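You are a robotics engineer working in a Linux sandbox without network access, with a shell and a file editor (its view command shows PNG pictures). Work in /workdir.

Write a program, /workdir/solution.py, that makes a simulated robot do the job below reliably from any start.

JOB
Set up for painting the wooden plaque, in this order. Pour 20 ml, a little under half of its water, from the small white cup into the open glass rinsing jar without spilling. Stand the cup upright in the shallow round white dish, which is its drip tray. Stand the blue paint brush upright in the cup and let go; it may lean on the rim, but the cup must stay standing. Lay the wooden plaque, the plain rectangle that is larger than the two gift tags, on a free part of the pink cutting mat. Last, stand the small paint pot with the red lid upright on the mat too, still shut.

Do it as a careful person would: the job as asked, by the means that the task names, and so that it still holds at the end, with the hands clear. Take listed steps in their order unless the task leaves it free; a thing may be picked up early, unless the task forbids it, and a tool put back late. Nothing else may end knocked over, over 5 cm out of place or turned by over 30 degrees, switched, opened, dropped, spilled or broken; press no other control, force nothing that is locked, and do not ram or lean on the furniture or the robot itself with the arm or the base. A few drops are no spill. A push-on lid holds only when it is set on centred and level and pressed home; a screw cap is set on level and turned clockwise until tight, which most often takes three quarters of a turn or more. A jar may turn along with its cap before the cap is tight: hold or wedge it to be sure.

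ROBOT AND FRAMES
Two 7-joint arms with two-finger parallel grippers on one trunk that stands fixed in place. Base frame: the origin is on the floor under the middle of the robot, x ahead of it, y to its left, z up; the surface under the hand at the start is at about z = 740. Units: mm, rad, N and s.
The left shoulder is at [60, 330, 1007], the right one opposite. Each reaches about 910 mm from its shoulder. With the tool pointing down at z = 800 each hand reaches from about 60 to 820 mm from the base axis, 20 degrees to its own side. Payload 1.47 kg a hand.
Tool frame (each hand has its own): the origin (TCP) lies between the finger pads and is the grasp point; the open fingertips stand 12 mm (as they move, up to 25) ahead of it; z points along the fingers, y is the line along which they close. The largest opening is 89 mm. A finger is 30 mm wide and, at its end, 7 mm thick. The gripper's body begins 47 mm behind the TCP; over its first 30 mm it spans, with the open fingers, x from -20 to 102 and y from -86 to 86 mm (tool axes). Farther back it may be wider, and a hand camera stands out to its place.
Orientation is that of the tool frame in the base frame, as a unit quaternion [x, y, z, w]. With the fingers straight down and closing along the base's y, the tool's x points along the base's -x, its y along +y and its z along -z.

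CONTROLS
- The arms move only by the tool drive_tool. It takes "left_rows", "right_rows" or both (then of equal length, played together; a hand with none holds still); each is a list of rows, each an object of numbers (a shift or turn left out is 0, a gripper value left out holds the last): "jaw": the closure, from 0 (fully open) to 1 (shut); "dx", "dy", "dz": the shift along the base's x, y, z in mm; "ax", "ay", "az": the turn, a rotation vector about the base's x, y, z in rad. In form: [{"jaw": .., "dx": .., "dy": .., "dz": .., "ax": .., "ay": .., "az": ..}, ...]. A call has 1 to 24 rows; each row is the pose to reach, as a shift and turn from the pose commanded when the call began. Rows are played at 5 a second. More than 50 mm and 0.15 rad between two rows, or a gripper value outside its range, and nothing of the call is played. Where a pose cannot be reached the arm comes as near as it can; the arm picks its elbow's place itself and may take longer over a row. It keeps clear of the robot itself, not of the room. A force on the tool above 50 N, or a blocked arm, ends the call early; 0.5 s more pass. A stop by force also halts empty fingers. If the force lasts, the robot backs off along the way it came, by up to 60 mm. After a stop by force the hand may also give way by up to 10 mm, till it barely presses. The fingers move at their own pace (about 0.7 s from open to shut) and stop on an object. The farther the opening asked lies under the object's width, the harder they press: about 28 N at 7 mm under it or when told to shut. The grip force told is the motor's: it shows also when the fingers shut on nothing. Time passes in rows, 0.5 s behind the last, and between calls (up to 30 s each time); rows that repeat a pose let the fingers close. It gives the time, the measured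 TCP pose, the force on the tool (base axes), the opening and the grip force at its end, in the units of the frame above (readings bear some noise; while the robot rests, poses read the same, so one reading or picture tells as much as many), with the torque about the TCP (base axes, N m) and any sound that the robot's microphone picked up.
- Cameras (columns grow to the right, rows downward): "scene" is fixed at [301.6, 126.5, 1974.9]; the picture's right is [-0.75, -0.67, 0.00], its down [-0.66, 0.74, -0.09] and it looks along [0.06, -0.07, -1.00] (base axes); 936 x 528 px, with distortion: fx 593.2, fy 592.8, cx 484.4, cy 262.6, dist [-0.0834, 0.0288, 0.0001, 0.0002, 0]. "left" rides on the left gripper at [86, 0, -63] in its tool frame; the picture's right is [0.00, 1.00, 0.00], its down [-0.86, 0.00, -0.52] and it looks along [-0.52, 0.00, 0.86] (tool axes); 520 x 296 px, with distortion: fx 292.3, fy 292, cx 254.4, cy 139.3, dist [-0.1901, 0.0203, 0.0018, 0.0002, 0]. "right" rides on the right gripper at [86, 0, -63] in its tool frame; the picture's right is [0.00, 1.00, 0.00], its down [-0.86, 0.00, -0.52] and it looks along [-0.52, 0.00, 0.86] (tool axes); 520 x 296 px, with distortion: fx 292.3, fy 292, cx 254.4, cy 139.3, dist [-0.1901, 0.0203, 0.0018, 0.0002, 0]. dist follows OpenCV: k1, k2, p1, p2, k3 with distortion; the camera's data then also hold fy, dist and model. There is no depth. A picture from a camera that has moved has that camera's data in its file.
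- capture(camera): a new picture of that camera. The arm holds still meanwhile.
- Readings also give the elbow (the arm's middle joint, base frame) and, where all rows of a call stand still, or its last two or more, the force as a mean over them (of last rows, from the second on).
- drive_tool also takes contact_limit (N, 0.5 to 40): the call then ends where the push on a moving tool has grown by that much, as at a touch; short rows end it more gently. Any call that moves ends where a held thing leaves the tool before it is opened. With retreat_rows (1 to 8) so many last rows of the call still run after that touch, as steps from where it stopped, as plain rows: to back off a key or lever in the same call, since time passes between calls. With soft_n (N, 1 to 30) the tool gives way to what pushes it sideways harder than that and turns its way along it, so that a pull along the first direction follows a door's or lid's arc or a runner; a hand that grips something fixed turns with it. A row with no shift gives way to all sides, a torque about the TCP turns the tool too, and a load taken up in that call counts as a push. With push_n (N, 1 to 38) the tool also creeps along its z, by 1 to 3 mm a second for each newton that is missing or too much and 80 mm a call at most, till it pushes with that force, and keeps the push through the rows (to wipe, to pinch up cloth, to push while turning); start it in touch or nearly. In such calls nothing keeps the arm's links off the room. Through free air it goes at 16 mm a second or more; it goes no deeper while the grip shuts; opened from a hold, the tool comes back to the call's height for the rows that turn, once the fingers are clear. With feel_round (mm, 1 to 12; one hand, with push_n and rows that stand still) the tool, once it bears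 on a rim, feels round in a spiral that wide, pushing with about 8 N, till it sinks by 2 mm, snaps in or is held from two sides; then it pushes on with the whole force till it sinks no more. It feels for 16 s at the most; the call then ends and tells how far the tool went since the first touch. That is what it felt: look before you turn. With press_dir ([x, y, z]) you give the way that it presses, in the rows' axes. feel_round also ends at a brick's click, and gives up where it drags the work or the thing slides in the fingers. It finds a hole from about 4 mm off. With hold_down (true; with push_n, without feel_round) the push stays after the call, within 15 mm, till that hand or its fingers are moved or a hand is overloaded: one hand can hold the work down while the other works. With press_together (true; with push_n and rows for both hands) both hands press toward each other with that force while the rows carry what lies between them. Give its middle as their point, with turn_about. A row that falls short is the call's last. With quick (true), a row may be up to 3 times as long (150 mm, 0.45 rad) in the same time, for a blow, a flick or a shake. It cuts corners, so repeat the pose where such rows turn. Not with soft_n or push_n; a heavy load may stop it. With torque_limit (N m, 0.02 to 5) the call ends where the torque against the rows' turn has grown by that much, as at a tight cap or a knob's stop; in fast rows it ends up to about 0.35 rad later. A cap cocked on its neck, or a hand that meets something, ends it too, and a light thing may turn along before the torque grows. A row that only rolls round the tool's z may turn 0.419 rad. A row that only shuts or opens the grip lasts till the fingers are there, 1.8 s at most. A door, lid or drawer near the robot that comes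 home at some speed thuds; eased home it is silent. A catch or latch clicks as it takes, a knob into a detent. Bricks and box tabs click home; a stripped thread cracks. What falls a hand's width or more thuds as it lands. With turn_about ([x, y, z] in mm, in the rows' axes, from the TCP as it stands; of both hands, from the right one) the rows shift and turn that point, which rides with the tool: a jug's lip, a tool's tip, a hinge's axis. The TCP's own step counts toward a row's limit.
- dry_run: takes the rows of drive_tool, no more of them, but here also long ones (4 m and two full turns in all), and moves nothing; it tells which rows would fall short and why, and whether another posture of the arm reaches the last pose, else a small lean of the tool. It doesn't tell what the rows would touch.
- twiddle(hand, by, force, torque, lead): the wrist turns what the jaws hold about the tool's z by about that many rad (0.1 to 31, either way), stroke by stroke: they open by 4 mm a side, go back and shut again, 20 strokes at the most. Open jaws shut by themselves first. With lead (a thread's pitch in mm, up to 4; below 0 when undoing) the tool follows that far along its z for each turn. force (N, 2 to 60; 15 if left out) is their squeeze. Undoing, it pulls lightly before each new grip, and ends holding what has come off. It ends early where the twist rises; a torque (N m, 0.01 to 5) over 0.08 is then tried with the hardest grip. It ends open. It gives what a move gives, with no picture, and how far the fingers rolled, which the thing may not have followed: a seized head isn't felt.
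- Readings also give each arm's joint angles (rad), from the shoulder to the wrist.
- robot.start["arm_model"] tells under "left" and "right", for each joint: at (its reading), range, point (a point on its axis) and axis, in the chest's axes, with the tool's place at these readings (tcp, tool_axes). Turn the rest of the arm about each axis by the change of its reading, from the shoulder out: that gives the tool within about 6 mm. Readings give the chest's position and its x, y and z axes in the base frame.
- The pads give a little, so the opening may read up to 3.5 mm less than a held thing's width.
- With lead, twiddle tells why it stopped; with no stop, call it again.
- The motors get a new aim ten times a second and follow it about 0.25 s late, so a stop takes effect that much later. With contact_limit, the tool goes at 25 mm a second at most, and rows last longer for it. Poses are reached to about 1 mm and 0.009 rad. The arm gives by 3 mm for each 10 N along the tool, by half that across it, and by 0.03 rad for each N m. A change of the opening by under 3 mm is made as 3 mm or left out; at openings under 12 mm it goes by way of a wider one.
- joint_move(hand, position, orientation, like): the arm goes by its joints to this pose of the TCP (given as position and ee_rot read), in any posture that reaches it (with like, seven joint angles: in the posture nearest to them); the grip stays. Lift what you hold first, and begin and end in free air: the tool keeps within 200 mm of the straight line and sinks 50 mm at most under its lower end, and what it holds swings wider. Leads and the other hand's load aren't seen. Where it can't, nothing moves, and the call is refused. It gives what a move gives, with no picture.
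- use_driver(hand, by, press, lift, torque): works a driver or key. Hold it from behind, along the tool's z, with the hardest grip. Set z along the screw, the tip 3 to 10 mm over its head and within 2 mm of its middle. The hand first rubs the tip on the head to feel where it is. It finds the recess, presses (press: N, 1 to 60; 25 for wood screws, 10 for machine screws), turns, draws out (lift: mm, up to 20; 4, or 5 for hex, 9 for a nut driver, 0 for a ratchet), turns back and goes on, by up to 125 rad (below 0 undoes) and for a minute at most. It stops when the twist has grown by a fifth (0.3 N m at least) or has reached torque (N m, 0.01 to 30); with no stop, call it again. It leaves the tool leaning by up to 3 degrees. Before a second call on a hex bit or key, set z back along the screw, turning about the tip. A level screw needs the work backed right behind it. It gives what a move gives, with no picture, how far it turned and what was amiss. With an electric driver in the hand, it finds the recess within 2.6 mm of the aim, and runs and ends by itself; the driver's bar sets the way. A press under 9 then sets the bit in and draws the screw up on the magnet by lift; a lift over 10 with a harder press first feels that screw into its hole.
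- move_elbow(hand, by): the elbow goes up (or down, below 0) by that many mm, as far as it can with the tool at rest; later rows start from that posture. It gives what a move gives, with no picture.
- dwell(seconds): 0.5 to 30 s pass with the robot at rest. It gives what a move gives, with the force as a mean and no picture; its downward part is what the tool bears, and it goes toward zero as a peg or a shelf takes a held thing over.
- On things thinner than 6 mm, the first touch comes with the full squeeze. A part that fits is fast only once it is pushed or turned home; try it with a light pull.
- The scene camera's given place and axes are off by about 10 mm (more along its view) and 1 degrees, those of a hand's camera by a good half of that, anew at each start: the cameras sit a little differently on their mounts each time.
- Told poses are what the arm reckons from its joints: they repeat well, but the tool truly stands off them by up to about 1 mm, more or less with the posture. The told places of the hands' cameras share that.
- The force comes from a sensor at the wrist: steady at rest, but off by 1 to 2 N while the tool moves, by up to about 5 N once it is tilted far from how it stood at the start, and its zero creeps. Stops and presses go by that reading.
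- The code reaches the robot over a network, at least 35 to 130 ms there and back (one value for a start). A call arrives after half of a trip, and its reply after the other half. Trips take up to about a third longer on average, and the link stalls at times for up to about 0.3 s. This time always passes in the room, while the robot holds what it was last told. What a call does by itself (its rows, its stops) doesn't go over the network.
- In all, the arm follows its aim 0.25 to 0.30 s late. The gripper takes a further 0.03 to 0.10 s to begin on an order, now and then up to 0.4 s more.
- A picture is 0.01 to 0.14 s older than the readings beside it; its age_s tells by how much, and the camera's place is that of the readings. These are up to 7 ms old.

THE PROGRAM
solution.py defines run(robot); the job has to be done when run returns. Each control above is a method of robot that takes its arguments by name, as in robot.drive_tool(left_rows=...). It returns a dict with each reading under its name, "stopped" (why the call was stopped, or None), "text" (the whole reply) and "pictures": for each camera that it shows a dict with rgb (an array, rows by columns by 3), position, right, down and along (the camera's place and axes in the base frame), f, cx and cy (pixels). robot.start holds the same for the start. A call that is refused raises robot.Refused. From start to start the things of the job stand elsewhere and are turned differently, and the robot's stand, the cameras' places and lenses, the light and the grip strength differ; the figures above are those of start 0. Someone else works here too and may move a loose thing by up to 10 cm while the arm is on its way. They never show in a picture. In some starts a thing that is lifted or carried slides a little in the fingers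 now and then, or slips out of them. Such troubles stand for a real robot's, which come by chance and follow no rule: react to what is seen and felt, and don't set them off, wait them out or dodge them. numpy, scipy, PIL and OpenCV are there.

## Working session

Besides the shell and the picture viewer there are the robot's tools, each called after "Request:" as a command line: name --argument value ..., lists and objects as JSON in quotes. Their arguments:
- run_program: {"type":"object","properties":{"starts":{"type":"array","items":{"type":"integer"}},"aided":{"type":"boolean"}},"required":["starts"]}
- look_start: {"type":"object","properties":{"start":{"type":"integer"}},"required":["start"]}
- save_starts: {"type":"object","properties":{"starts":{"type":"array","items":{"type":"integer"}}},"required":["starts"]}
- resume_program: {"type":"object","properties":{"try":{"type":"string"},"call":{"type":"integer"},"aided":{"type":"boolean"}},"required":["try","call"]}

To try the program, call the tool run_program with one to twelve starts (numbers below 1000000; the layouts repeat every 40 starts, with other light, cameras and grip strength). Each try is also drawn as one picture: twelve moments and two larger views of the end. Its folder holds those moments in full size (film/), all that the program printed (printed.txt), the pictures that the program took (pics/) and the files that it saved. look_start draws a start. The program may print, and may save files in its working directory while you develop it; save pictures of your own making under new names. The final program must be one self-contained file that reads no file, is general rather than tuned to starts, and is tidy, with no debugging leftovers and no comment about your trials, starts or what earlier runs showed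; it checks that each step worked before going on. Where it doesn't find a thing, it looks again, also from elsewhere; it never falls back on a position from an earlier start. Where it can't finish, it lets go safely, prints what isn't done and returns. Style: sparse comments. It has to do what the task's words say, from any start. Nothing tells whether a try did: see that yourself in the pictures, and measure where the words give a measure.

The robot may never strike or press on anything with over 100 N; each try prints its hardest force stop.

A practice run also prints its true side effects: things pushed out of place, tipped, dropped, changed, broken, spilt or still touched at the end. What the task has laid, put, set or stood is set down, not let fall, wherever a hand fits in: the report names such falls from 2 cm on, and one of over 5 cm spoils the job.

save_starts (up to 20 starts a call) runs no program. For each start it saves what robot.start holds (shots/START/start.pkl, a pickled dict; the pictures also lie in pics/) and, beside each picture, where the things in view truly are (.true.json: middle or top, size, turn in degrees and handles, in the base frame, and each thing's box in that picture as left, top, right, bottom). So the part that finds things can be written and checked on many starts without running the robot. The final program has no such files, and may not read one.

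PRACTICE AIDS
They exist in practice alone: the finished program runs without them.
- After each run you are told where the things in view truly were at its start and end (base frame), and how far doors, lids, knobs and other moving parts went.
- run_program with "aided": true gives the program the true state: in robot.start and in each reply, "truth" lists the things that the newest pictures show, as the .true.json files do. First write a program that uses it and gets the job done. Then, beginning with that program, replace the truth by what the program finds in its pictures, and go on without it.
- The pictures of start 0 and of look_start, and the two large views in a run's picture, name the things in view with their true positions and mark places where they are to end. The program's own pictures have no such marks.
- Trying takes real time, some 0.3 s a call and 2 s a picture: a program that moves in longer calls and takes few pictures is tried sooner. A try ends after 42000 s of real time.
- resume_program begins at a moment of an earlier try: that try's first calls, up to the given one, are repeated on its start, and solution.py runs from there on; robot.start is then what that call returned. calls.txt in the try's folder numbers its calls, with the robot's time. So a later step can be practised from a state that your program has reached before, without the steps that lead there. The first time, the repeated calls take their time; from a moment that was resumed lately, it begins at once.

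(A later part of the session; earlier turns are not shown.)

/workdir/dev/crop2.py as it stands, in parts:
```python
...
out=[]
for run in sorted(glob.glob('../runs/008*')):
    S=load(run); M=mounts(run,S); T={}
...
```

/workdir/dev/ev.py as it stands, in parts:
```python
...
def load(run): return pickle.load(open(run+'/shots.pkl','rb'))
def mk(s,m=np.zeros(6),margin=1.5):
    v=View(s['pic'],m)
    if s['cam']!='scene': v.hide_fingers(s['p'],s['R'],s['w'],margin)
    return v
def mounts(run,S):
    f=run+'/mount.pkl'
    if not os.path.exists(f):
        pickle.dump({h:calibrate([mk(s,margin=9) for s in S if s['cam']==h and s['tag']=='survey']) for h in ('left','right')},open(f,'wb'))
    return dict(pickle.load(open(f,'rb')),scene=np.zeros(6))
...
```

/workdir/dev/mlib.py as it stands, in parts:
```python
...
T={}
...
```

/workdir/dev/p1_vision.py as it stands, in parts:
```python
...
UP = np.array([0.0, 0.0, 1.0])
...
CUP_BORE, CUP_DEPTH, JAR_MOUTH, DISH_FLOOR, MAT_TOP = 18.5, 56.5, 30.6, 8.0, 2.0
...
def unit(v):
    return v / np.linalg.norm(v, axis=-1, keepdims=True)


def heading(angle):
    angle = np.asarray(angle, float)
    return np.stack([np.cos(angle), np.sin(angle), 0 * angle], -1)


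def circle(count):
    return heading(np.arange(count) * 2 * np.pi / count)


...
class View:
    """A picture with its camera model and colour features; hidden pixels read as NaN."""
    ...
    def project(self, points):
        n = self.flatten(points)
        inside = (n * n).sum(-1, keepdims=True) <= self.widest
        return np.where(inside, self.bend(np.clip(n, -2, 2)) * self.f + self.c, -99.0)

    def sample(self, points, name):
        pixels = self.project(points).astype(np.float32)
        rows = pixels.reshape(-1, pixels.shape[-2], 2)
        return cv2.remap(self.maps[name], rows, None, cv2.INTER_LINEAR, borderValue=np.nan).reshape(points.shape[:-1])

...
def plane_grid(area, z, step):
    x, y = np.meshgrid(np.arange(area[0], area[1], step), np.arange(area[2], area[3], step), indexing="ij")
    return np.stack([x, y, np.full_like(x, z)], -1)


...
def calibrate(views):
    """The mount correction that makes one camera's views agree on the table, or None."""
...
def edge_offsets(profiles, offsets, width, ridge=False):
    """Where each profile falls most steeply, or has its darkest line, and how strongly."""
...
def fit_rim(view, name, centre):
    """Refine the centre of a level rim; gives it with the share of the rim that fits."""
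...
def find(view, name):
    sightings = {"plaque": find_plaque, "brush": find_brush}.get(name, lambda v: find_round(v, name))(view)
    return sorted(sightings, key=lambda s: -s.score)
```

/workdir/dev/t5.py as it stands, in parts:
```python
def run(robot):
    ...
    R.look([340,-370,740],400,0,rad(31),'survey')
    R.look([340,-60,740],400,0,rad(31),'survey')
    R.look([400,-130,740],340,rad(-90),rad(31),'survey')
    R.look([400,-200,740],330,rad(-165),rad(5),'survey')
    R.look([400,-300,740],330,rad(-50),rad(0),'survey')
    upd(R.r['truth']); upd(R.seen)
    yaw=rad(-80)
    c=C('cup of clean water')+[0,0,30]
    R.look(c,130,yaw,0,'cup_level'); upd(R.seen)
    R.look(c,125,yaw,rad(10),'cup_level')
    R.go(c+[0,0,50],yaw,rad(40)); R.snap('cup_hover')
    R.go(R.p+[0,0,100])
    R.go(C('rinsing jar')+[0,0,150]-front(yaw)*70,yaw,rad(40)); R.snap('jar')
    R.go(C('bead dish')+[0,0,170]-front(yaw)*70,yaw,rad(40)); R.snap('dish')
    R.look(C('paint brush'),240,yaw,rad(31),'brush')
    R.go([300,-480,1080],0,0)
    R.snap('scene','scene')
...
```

View /tmp/a.png

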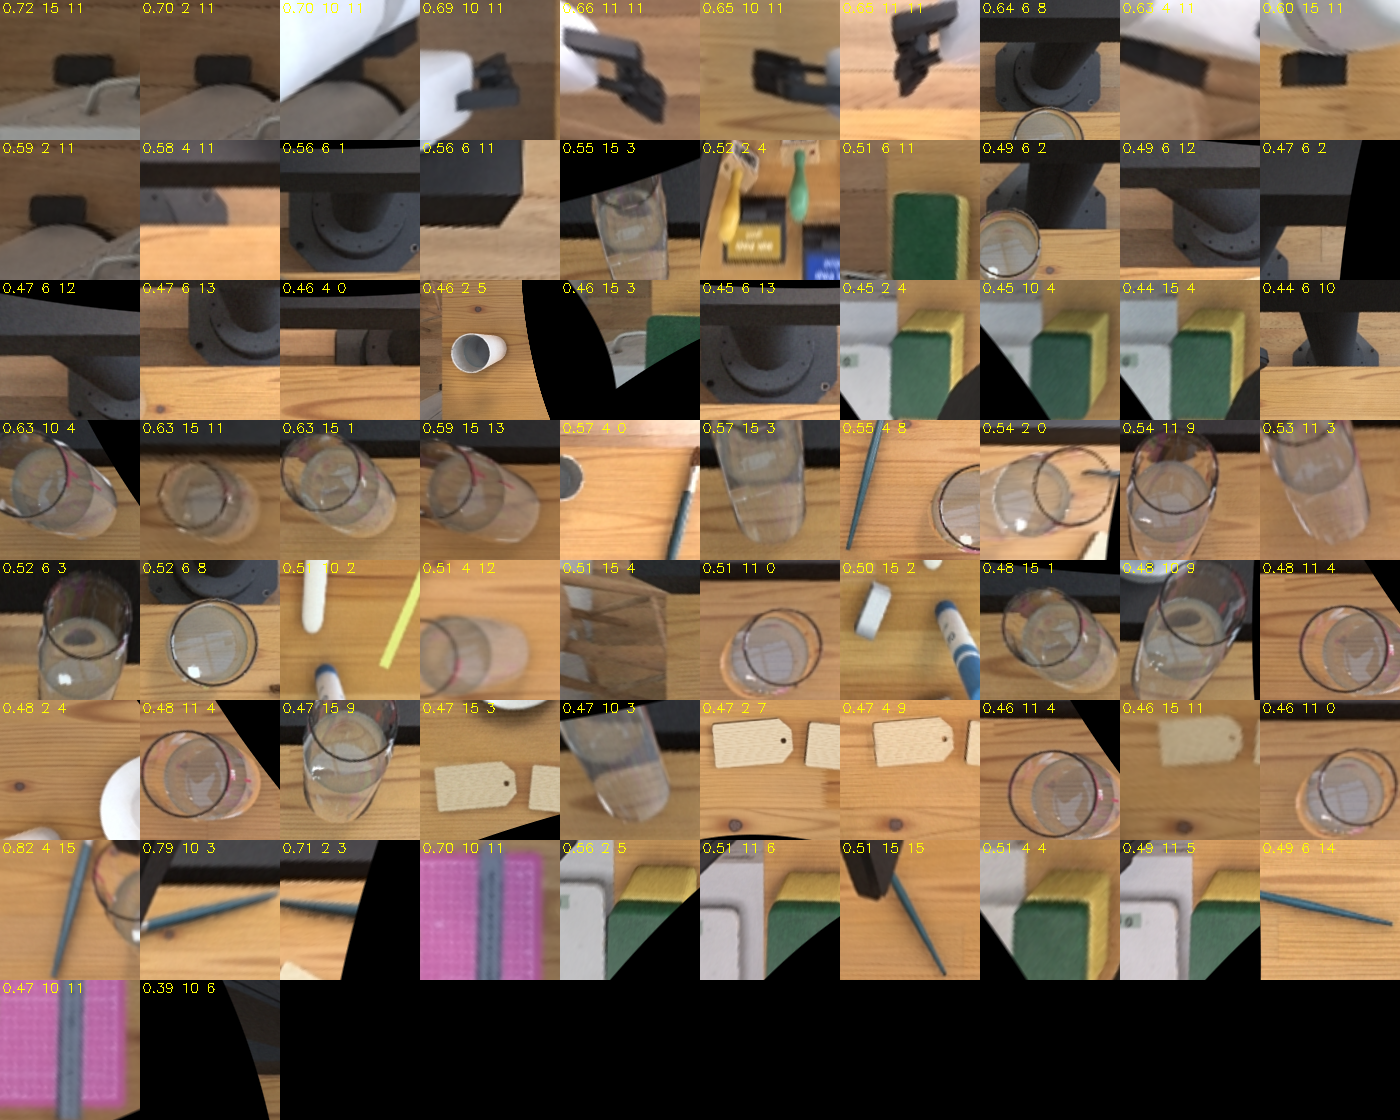

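```bash
cd /workdir/dev; cat t4.py; python - <<'E'
import pickle,numpy as np,cv2
S=pickle.load(open('../runs/007_start0/shots.pkl','rb'))
ims=[]
for i,(tag,cam,p,rep) in enumerate(S):
    im=cv2.resize(p['rgb'][...,::-1],(520,296)).copy(); cv2.putText(im,f"{i} {cam} {tag}",(4,14),0,.5,(0,255,255),1); ims.append(im)
print(len(ims),[ (i,s[0]) for i,s in enumerate(S)], rep.keys())
ims=ims[:12]
while len(ims)%3: ims.append(ims[0]*0)
cv2.imwrite('/tmp/a.png',np.vstack([np.hstack(ims[i:i+3]) for i in range(0,len(ims),3)]))
E
```

```text
def run(robot):
    x=X(robot)
    T=truth(robot.start)
    jar=np.array(T['rinsing jar']['centre'])
    def cupt(): return truth(x.last).get('cup of clean water')
    def st():
        t=cupt(); p,R=x.pose('right'); print('   rel',R.T@(np.array(t['centre'])-p),t['tilt'],t['yaw'],x.last['right_width'],x.last['right_grip_force'],x.last['time_s'])
    x.go('left',[420,400,1050],tool(0))
    yaw=-1.2; lam=0.7
    R=tool(yaw,lam)
    front=rv([0,0,yaw])@np.array([-1.,0,0])
    rim=np.array(T['cup of clean water']['centre'])+[0,0,30]
    x.go('right',rim+[0,0,150],tool(yaw,0))
    for top in [44,52,58,64,None]:
        x.look('right',rim,130,yaw,0.0)
        x.look('right',rim,125,yaw,0.2)
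        if top is None: break
        x.last=robot.dwell(seconds=0.5)
        rim=np.array(cupt()['centre'])+[0,0,30]
        g=rim-[0,0,26]-R[:,2]*6
        x.go('right',g+[0,0,70],R)
        x.go('right',g,R,step=20)
        x.jaw('right',1); st()
        x.go('right',g+[0,0,120],R,step=15); st(); x.cap('right','held')
        p,Rm=x.pose('right')
        lipt=Rm.T@(np.array(cupt()['centre'])+[0,0,30]+front*20-p)
        jar=np.array(truth(x.last).get('rinsing jar',T['rinsing jar'])['centre'])
        lip=jar+[0,0,42.5+32]-front*12
        x.go('right',lip+[0,0,45]-R@lipt,R,step=20); st()
        for th in [20,30,top-6,top,top,30,0]:
            Rt=tool(yaw,lam-np.radians(th))
            up=45 if th<15 else 25 if th<25 else 10 if th<35 else 0
            x.go('right',lip+[0,0,up]-Rt@lipt,Rt,step=10,astep=0.03)
            x.cap('right','th%d'%th); st()
            if th==top:
                x.last=robot.dwell(seconds=3); print(th,x.last['right_mean force'],x.last['right_ee_rot'],[l for l in x.last['text'].split('\n') if 'sound' in l or 'hear' in l])
        x.go('right',g+[0,0,120],R,step=20)
        x.go('right',g+[0,0,35],R,step=20)
        x.go('right',g-[0,0,5],R,step=20,contact_limit=4); st()
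        x.jaw('right',0)
        x.go('right',g+[0,0,80],R)
    x.save()
    print('\n'*2000)
42 [(0, ''), (1, ''), (2, 'held'), (3, 'th20'), (4, 'th30'), (5, 'th38'), (6, 'th44'), (7, 'th44'), (8, 'th30'), (9, 'th0'), (10, ''), (11, ''), (12, 'held'), (13, 'th20'), (14, 'th30'), (15, 'th46'), (16, 'th52'), (17, 'th52'), (18, 'th30'), (19, 'th0'), (20, ''), (21, ''), (22, 'held'), (23, 'th20'), (24, 'th30'), (25, 'th52'), (26, 'th58'), (27, 'th58'), (28, 'th30'), (29, 'th0'), (30, ''), (31, ''), (32, 'held'), (33, 'th20'), (34, 'th30'), (35, 'th58'), (36, 'th64'), (37, 'th64'), (38, 'th30'), (39, 'th0'), (40, ''), (41, '')] dict_keys(['stopped', 'time_s', 'left_position', 'left_ee_rot', 'left_ft_force', 'left_torque', 'left_width', 'left_grip_force', 'left_joint angles', 'left_elbow', 'right_position', 'right_ee_rot', 'right_ft_force', 'right_torque', 'right_width', 'right_grip_force', 'right_joint angles', 'right_elbow', "right joints allow a turn about the tool's z of", 'chest position', 'chest axes', 'truth'])
```

View /tmp/a.png

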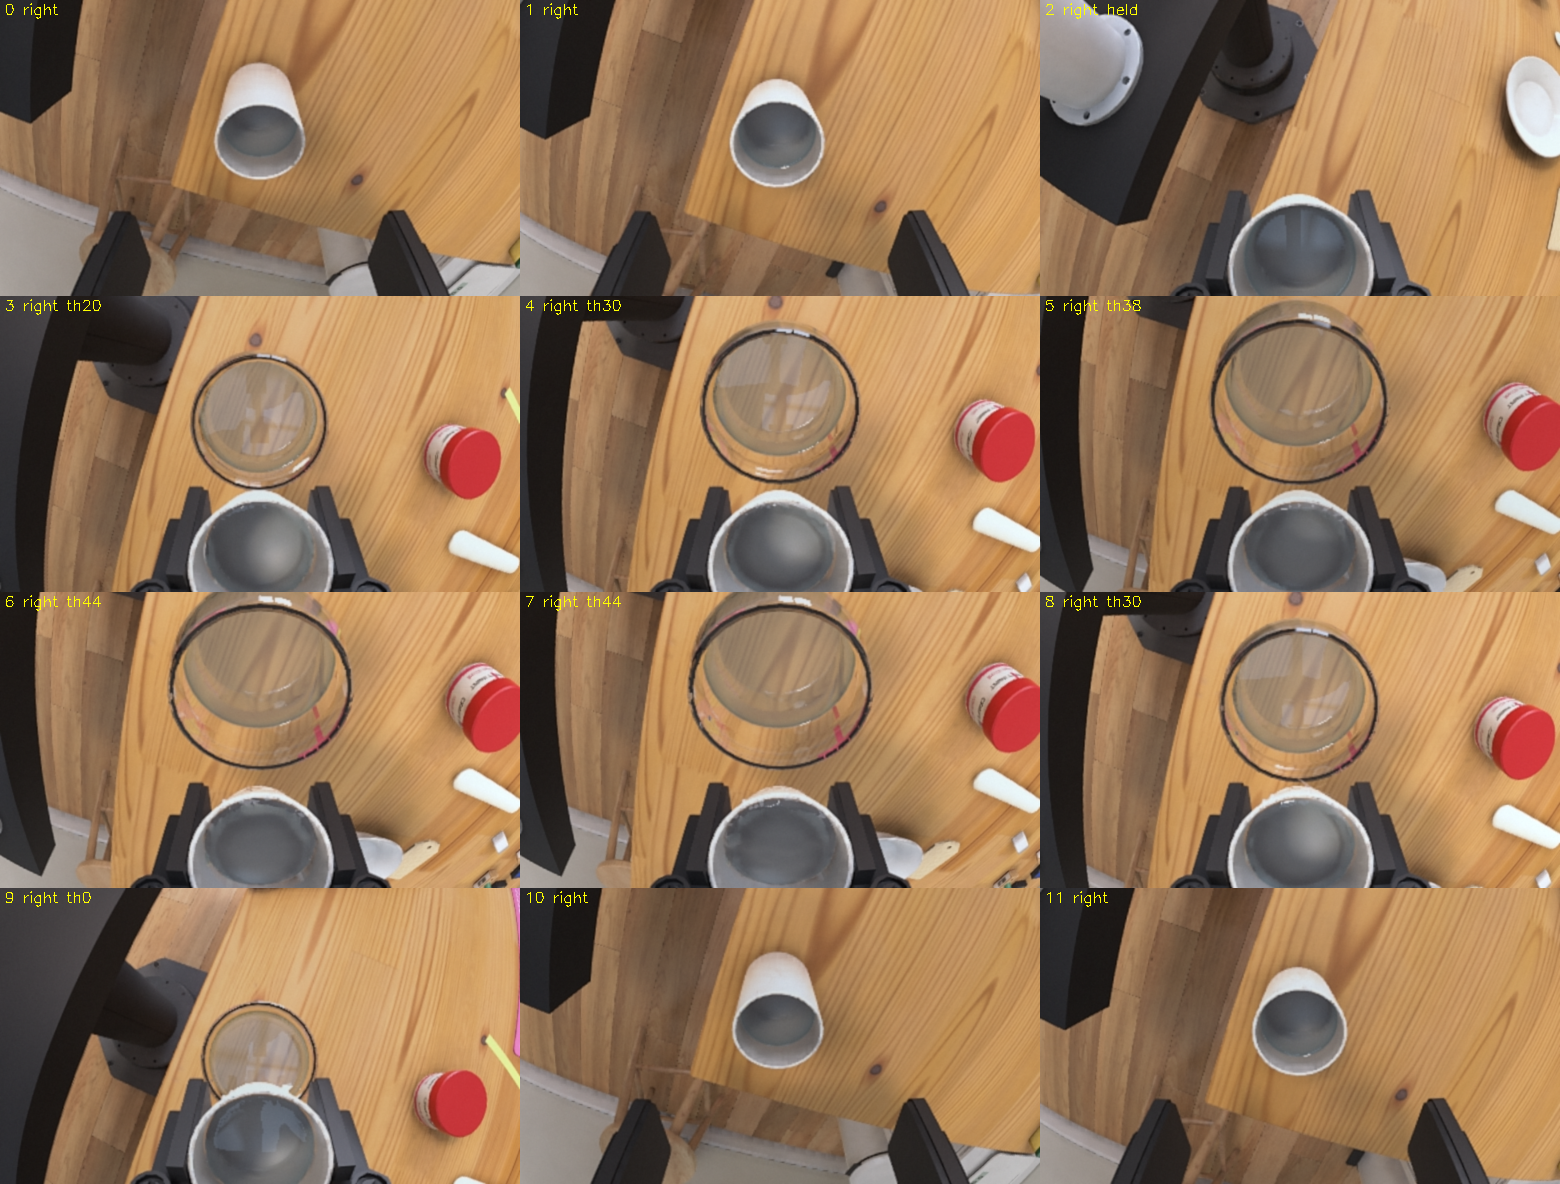

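```bash
cd /workdir/dev; cat > ih.py <<'E'
from ev import *
S0=pickle.load(open('../runs/007_start0/shots.pkl','rb'))
S=[dict(tag=t,cam=c,pic=p,p=np.array(r['right_position']),R=Rotation.from_quat(r['right_ee_rot']).as_matrix(),w=r['right_width'],truth=r['truth']) for t,c,p,r in S0]
m=calibrate([mk(S[i],margin=14) for i in (0,1,2,3,4,6,9,10)]); print(m)
if m is None: m=np.zeros(6)
def rim_points(c,axis,side,r,n=90):
    e=circle(n); f=np.cross(side,axis)
    sp=e[:,:1]*f+e[:,1:2]*side
    return sp
def fit_held(v,p,R,c,tilt):
    # c in world; axis = R@(sin t,0,-cos t)
    for reach in (5,2.5,1.2):
        axis=R@[np.sin(tilt),0,-np.cos(tilt)]; sp=rim_points(c,axis,R[:,1],0)
        off=np.linspace(-reach,reach,41)
        prof=-v.sample(c+sp[:,None]*(CUP_BORE+off)[:,None],'white')
        found,st=edge_offsets(prof,off,.35); good=st>.02
        rays=unit(c+sp[good]*(CUP_BORE+found[good])[:,None]-v.p)
        def res(x):
            a=R@[np.sin(x[3]),0,-np.cos(x[3])]; h=v.p+rays*(((x[:3]-v.p)@a)/(rays@a))[:,None]
            return np.linalg.norm(h-x[:3],axis=1)-CUP_BORE
        o=optimize.least_squares(res,np.r_[c,tilt],loss='cauchy',f_scale=.1,x_scale=[1,1,1,.02]); c,tilt=o.x[:3],o.x[3]
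    return c,tilt,good.sum(),np.median(abs(o.fun))
out=[]
for i,s in enumerate(S):
    if s['tag'] not in('held','th0','th30'): continue
    t=[t for t in s['truth'] if t['name']=='cup of clean water'][0]
    v=View(s['pic'],m); p,R=s['p'],s['R']; rel=R.T@(np.array(t['centre'])-p)
    c0=p+R@(rel+30*np.array([np.sin(.7),0,-np.cos(.7)]))
    c,tilt,n,e=fit_held(v,p,R,c0,.7)
    a=R@[np.sin(tilt),0,-np.cos(tilt)]
    print(i,s['tag'],R.T@(c0-p),R.T@(c-p),round(np.degrees(tilt),1),round(np.degrees(np.arccos(a[2])),1),t['tilt'],n,round(e,3))
    if s['tag']!='th30':
        a=R@[np.sin(.7),0,-np.cos(.7)]
        sp=rim_points(c,a,R[:,1],0,180); z=np.arange(-3,56,.25)
        u=v.project(c+sp[None]*CUP_BORE-z[:,None,None]*a).astype(np.float32)
        im=cv2.remap(s['pic']['rgb'][...,::-1].copy(),u,None,cv2.INTER_CUBIC).astype(float)
        ch=np.clip((np.log(im[...,2]+12)-np.log(im[...,0]+12))*900+128,0,255)
        out.append(np.vstack([np.clip(im*1.6,0,255),np.dstack([ch]*3)]).astype(np.uint8))
cv2.imwrite('/tmp/a.png',np.hstack(out))
E
python ih.py
```

```text
[ 1.13 -0.78 -0.94  0.   -0.01 -0.  ]
2 held [ 16.04   0.34 -13.7 ] [ 17.25   2.23 -17.03] 39.7 0.2 0 55 0.052
4 th30 [ 17.35   0.08 -13.65] [ 17.21   2.27 -17.54] 37.1 26.6 29 55 0.057
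8 th30 [ 16.95  -0.44 -14.53] [ 17.25   2.02 -17.5 ] 39.9 30.0 30 55 0.047
9 th0 [ 17.11   0.02 -14.12] [ 17.19   1.87 -17.34] 39.0 0.8 0 55 0.034
12 held [ 16.23  -0.33 -13.64] [ 17.01   2.42 -17.03] 39.6 0.7 0 55 0.038
14 th30 [ 17.01   0.49 -13.61] [ 17.15   2.51 -16.51] 40.5 30.2 30 55 0.058
18 th30 [ 16.69   0.04 -13.97] [ 17.05   2.21 -16.66] 38.9 28.6 30 55 0.034
19 th0 [ 16.56   0.17 -14.19] [ 17.1    2.4  -17.06] 38.8 1.0 0 55 0.046
22 held [ 16.73  -0.36 -14.94] [ 16.93   1.77 -18.35] 38.5 1.5 0 53 0.055
24 th30 [ 16.66   0.56 -15.4 ] [ 16.89   2.15 -18.28] 38.4 28.2 30 53 0.043
28 th30 [ 16.71  -0.42 -14.16] [ 17.84   2.09 -16.02] 43.4 33.8 32 57 0.04
29 th0 [ 13.63   0.24 -11.39] [ 13.53   2.3  -15.17] 39.1 1.2 1 55 0.056
32 held [ 17.57  -0.13 -14.1 ] [ 17.67   2.14 -17.52] 39.1 0.9 0 55 0.033
34 th30 [ 14.07   0.35 -13.23] [ 13.33   2.25 -17.45] 37.9 27.6 27 51 0.029
38 th30 [ 14.27   0.07 -13.91] [ 12.93   2.37 -17.26] 37.8 27.5 27 51 0.026
39 th0 [ 13.63  -0.14 -13.75] [ 13.39   2.06 -18.1 ] 37.7 2.3 3 51 0.041
```

View /tmp/a.png

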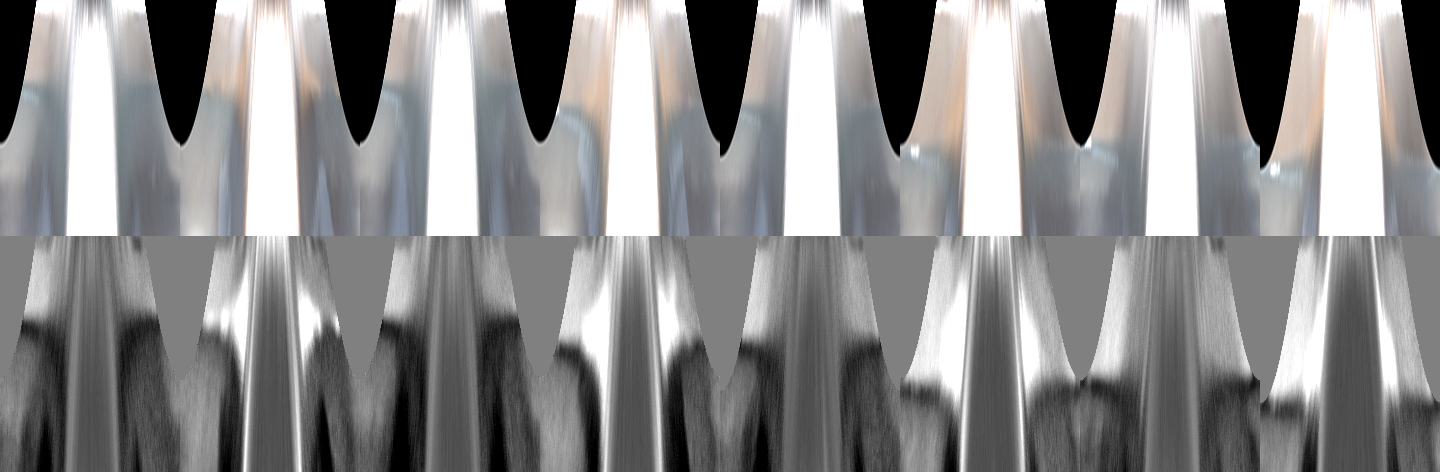

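```bash
cd /workdir/dev; cat > ih2.py <<'E'
from ev import *
S0=pickle.load(open('../runs/007_start0/shots.pkl','rb'))
S=[dict(tag=t,cam=c,pic=p,p=np.array(r['right_position']),R=Rotation.from_quat(r['right_ee_rot']).as_matrix(),w=r['right_width'],truth=r['truth']) for t,c,p,r in S0]
def unroll(s,m):
    t=[t for t in s['truth'] if t['name']=='cup of clean water'][0]
    v=View(s['pic'],m); c=np.array(t['centre'])+[0,0,30]
    c=min(find(v,'cup'),key=lambda f:np.linalg.norm(f.at-c)).at; fit_rim(v,'cup',c)
    d=c-v.p; a=np.arctan2(d[1],d[0])+np.linspace(-1.5,1.5,140); z=np.arange(-3,56,.25)
    u=v.project(c+heading(a)[None]*CUP_BORE-z[:,None,None]*UP).astype(np.float32)
    im=cv2.remap(s['pic']['rgb'][...,::-1].copy(),u,None,cv2.INTER_CUBIC).astype(float)
    pale=np.log(im[...,0]+12)-np.log(im[...,2]+12)
    prof=-pale[:,40:100].mean(1); e,st=edge_offsets(prof[30:],z[30:],.8)
    print(round(float(e),1),round(float(st),3),round(fit_rim.last,2),end=' | ')
    ch=np.clip(-(pale-np.median(pale))*900+128,0,255)
    return np.vstack([np.clip(im*1.6,0,255),np.dstack([ch]*3)]).astype(np.uint8)
out=[unroll(s,np.zeros(6)) for s in S if s['tag']=='']; print()
o2=[]
for run in sorted(glob.glob('../runs/008*')):
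    S=load(run); M=mounts(run,S)
    o2+=[unroll(s,M['right']) for s in S if s['tag']=='cup_level']
out+=[out[0]*0]*2
cv2.imwrite('/tmp/a.png',np.vstack([np.hstack(out),np.hstack(o2)]))
E
python ih2.py
```

```text
16.0 0.035 18.92 | 15.7 0.029 18.82 | 16.0 0.035 18.9 | 15.9 0.031 18.83 | 21.7 0.036 18.88 | 21.6 0.032 18.8 | 31.3 0.035 18.88 | 30.6 0.028 18.83 | 33.2 0.034 18.89 | 32.9 0.028 18.84 | 
16.3 0.028 18.3 | 16.4 0.025 18.32 | 16.2 0.034 18.48 | 15.9 0.031 18.5 | 16.2 0.032 18.82 | 15.8 0.027 18.8 | 16.4 0.035 18.42 | 16.4 0.033 18.42 | 16.3 0.029 18.4 | 16.3 0.026 18.39 | 16.4 0.035 18.53 | 16.4 0.031 18.54 | 
```

View /tmp/a.png

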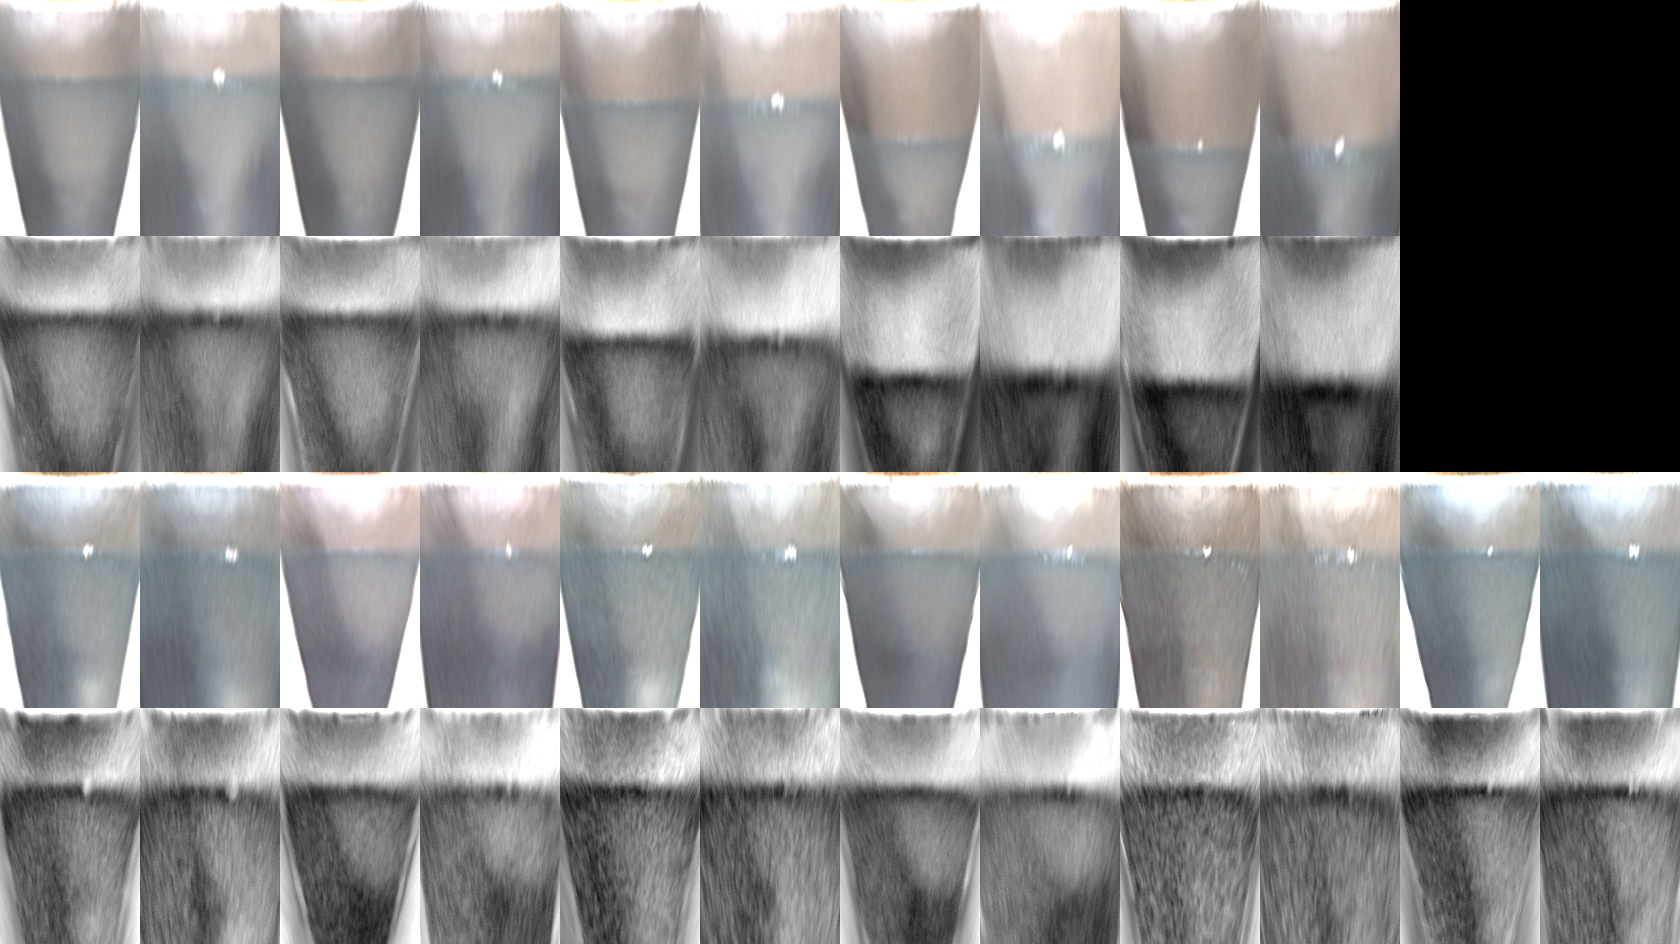

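```bash
cd /workdir/dev; cat > lay.py <<'E'
import json,glob,numpy as np
np.set_printoptions(precision=0,suppress=True,linewidth=200)
LAY={}
for k in range(20):
    T={}
    for f in glob.glob(f'../shots/{k}/pics/*.true.json'):
        d=json.load(open(f)); d=d if isinstance(d,list) else d.get('things',d.get('truth'))
        for t in d: T[t['name']]=t
    LAY[k]=T
if __name__=='__main__':
  for k,T in LAY.items():
    g=lambda n:np.array(T[n]['centre'][:2]) if n in T else np.array([np.nan]*2)
    b=g('paint brush'); a=np.radians(T['paint brush']['yaw']) if 'paint brush' in T else np.nan
    R=np.array([[np.cos(a),np.sin(a)],[-np.sin(a),np.cos(a)]])
    p=g('wooden plaque'); pa=np.radians(T['wooden plaque']['yaw']) if 'wooden plaque' in T else np.nan
    Rp=np.array([[np.cos(pa),np.sin(pa)],[-np.sin(pa),np.cos(pa)]])
    print(k,'brush',b,round(np.degrees(a)) if a==a else a,'jar rel',R@(g('rinsing jar')-b),'pot rel',R@(g('paint pot')-b),'| plq',p,'jar rel',Rp@(g('rinsing jar')-p),'pot rel',Rp@(g('paint pot')-p),'| cup',g('cup of clean water'),'jar',g('rinsing jar'),'dish',g('bead dish'),'pot',g('paint pot'))
E
python lay.py; python - <<'E'
import pickle,numpy as np
s=pickle.load(open('/workdir/shots/0/start.pkl','rb'))
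for j in s['arm_model']['right']['joints'] if 'joints' in s['arm_model']['right'] else [s['arm_model']['right']]: print(j)
print([k for k in s['arm_model']['right']], s["right joints allow a turn about the tool's z of"] if "right joints allow a turn about the tool's z of" in s else '')
E
```

```text
0 brush [360. 177.] -148 jar rel [115. 165.] pot rel [-33. 230.] | plq [391. 422.] jar rel [-301. -332.] pot rel [-159. -409.] | cup [ 316. -384.] jar [350. -24.] dish [ 520. -200.] pot [510.   0.]
1 brush [396.  71.] 5 jar rel [-138.  -85.] pot rel [ 58. -76.] | plq [468. 259.] jar rel [ 57. 345.] pot rel [-106.  236.] | cup [ 392. -383.] jar [266. -26.] dish [ 457. -273.] pot [460.   0.]
2 brush [218. 167.] 84 jar rel [-189.  -49.] pot rel [ -96. -203.] | plq [320. 115.] jar rel [159.   7.] pot rel [ 11. 110.] | cup [ 372. -347.] jar [247. -26.] dish [ 332. -225.] pot [410.  50.]
3 brush [289.   7.] 93 jar rel [-169.  -23.] pot rel [ -66. -168.] | plq [369. 289.] jar rel [ 259. -371.] pot rel [ 291. -196.] | cup [ 445. -368.] jar [ 321. -161.] dish [ 323. -351.] pot [460. -50.]
4 brush [320. -15.] 166 jar rel [ -27. -104.] pot rel [-132.  -48.] | plq [416. 222.] jar rel [ -76. -129.] pot rel [  -7. -226.] | cup [ 275. -166.] jar [371.  79.] dish [ 398. -403.] pot [460.   0.]
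5 brush [ 216. -122.] -101 jar rel [38. 96.] pot rel [-108.  177.] | plq [333. 394.] jar rel [398. 412.] pot rel [233. 386.] | cup [ 430. -453.] jar [ 303. -178.] dish [ 420. -250.] pot [410. -50.]
6 brush [384.  29.] -103 jar rel [168. -23.] pot rel [ 97. 152.] | plq [343. 251.] jar rel [ 98. 369.] pot rel [-90. 378.] | cup [ 413. -244.] jar [ 324. -130.] dish [ 487. -486.] pot [ 510. -100.]
7 brush [359. 190.] 43 jar rel [-251. -169.] pot rel [ -56. -208.] | plq [425. 391.] jar rel [  79. -508.] pot rel [ 191. -343.] | cup [ 443. -328.] jar [ 291. -105.] dish [ 479. -164.] pot [460.   0.]
8 brush [289. 107.] 138 jar rel [-169.  133.] pot rel [-165.  -72.] | plq [308. 391.] jar rel [434. 240.] pot rel [235. 290.] | cup [ 274. -209.] jar [ 325. -105.] dish [ 379. -268.] pot [460.  50.]
9 brush [339. -71.] -141 jar rel [ -84. -183.] pot rel [-139.   21.] | plq [446. 158.] jar rel [  58. -150.] pot rel [154.  39.] | cup [ 449. -352.] jar [289. 124.] dish [ 470. -200.] pot [460.   0.]
10 brush [217.  37.] -76 jar rel [338. -81.] pot rel [ 83. 178.] | plq [267. 243.] jar rel [-268. -487.] pot rel [  32. -280.] | cup [222. -98.] jar [ 220. -311.] dish [ 392. -357.] pot [410.   0.]
11 brush [346.  58.] -23 jar rel [  51. -325.] pot rel [101. -74.] | plq [281. 290.] jar rel [ -34. -550.] pot rel [ 117. -344.] | cup [ 400. -467.] jar [ 266. -261.] dish [ 420. -250.] pot [410. -50.]
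12 brush [232. -41.] 83 jar rel [ 158. -126.] pot rel [  62. -172.] | plq [385. 380.] jar rel [-273.   57.] pot rel [-379.   41.] | cup [ 375. -156.] jar [376. 101.] dish [ 397. -401.] pot [410.   0.]
13 brush [282. 214.] 2 jar rel [  29. -210.] pot rel [ 122. -168.] | plq [370. 331.] jar rel [264. 198.] pot rel [166. 230.] | cup [ 258. -131.] jar [318.   5.] dish [ 340. -352.] pot [410.  50.]
14 brush [301. 110.] 51 jar rel [-254.  -96.] pot rel [  22. -122.] | plq [380. 394.] jar rel [  80. -561.] pot rel [ 173. -299.] | cup [392. -54.] jar [ 216. -148.] dish [ 369. -319.] pot [410.  50.]
15 brush [267.  90.] -151 jar rel [183. 245.] pot rel [-106.  104.] | plq [386. 378.] jar rel [201. 578.] pot rel [ -1. 329.] | cup [198. -16.] jar [ 226. -213.] dish [ 386. -203.] pot [410.  50.]
16 brush [322. 219.] -9 jar rel [  45. -338.] pot rel [ 171. -195.] | plq [471. 238.] jar rel [391. -38.] pot rel [230.  63.] | cup [ 394. -418.] jar [ 314. -122.] dish [ 470. -200.] pot [460.   0.]
17 brush [299. 118.] -25 jar rel [  40. -157.] pot rel [175.   6.] | plq [294. 346.] jar rel [-361. -141.] pot rel [-198. -276.] | cup [ 279. -331.] jar [269. -41.] dish [397. -84.] pot [460.  50.]
18 brush [284.  51.] 157 jar rel [-71. 282.] pot rel [-136.   -2.] | plq [234. 245.] jar rel [-193.  441.] pot rel [-258.  157.] | cup [215. -49.] jar [ 239. -236.] dish [ 420. -200.] pot [410.   0.]
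19 brush [261. 135.] -108 jar rel [312.  95.] pot rel [ 82. 183.] | plq [352. 315.] jar rel [106. 504.] pot rel [-52. 316.] | cup [ 282. -367.] jar [ 255. -191.] dish [ 404. -295.] pot [410.   0.]
{'at': [1.42803, -0.50143, -0.81437, 2.00416, -0.35814, 1.50168, -2.43596], 'range': [[-3.05433, 3.05433], [-2.02458, 2.05949], [-3.05433, 3.05433], [-0.05236, 3.15905], [-3.05433, 3.05433], [-1.65806, 3.10669], [-3.05433, 3.05433]], 'point': [[60.0, -330.0, 0.0], [60.0, -330.0, 0.0], [40.0, -469.4, 256.9], [82.2, -443.5, 274.3], [363.9, -239.6, 323.1], [363.9, -239.6, 323.1], [421.8, -190.3, 226.1]], 'axis': [[0.0, 0.0, 1.0], [-0.9898, 0.1423, 0.0], [-0.0684, -0.4757, 0.8769], [-0.5886, 0.7289, 0.3495], [0.7598, 0.6465, -0.0688], [-0.6481, 0.7616, -0.0002], [0.0003, 0.0, -1.0]], 'slides': [False, False, False, False, False, False, False], 'tcp': [421.8, -190.3, 76.3], 'tool_axes': [[-1.0, 0.0007, -0.0003], [0.0007, 1.0, 0.0], [0.0003, 0.0, -1.0]]}
['at', 'range', 'point', 'axis', 'slides', 'tcp', 'tool_axes'] 
```

```bash
cd /workdir/dev; cat > mat.py <<'E'
from ev import *
out=[]
for run in sorted(glob.glob('../runs/008*')):
    S=load(run); M=mounts(run,S); row=[]
    for i in (16,20):
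        s=S[i]; v=mk(s,M[s['cam']]); P=plane_grid((380,900,-150,700),742,2.)
        im=cv2.remap(s['pic']['rgb'][...,::-1].copy(),v.project(P).astype(np.float32),None,cv2.INTER_LINEAR)
        red,pink=v.sample(P,'red'),v.sample(P,'pink')
        row+=[im,np.clip(np.nan_to_num(np.dstack([pink*500+100,0*red+60,red*300])),0,255).astype(np.uint8)]
        m=(red>.15)&(pink>0.03)
        print(run[-7:],i,np.percentile(red[m],[1,5,50,95]),np.percentile(pink[m],[1,5,50,95]))
    out.append(np.hstack(row))
cv2.imwrite('/tmp/a.png',np.vstack(out))
E
python mat.py
```

```text
start10 16 [0.27 0.29 0.56 0.68] [0.06 0.13 0.36 0.42]
start10 20 [0.27 0.4  0.56 0.66] [0.1  0.27 0.37 0.43]
start11 16 [0.23 0.25 0.53 0.62] [0.07 0.13 0.36 0.42]
start11 20 [0.24 0.39 0.53 0.64] [0.09 0.27 0.37 0.43]
start15 16 [0.28 0.46 0.59 0.71] [0.05 0.1  0.32 0.37]
start15 20 [0.31 0.44 0.6  0.69] [0.12 0.22 0.32 0.37]
_start2 16 [0.3  0.45 0.58 0.7 ] [0.06 0.11 0.33 0.38]
_start2 20 [0.33 0.44 0.58 0.69] [0.08 0.24 0.34 0.4 ]
_start4 16 [0.24 0.26 0.54 0.62] [0.07 0.13 0.36 0.41]
_start4 20 [0.29 0.41 0.54 0.64] [0.11 0.26 0.36 0.41]
_start6 16 [0.18 0.2  0.51 0.63] [0.08 0.14 0.36 0.44]
_start6 20 [0.29 0.4  0.54 0.65] [0.12 0.28 0.37 0.43]
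```

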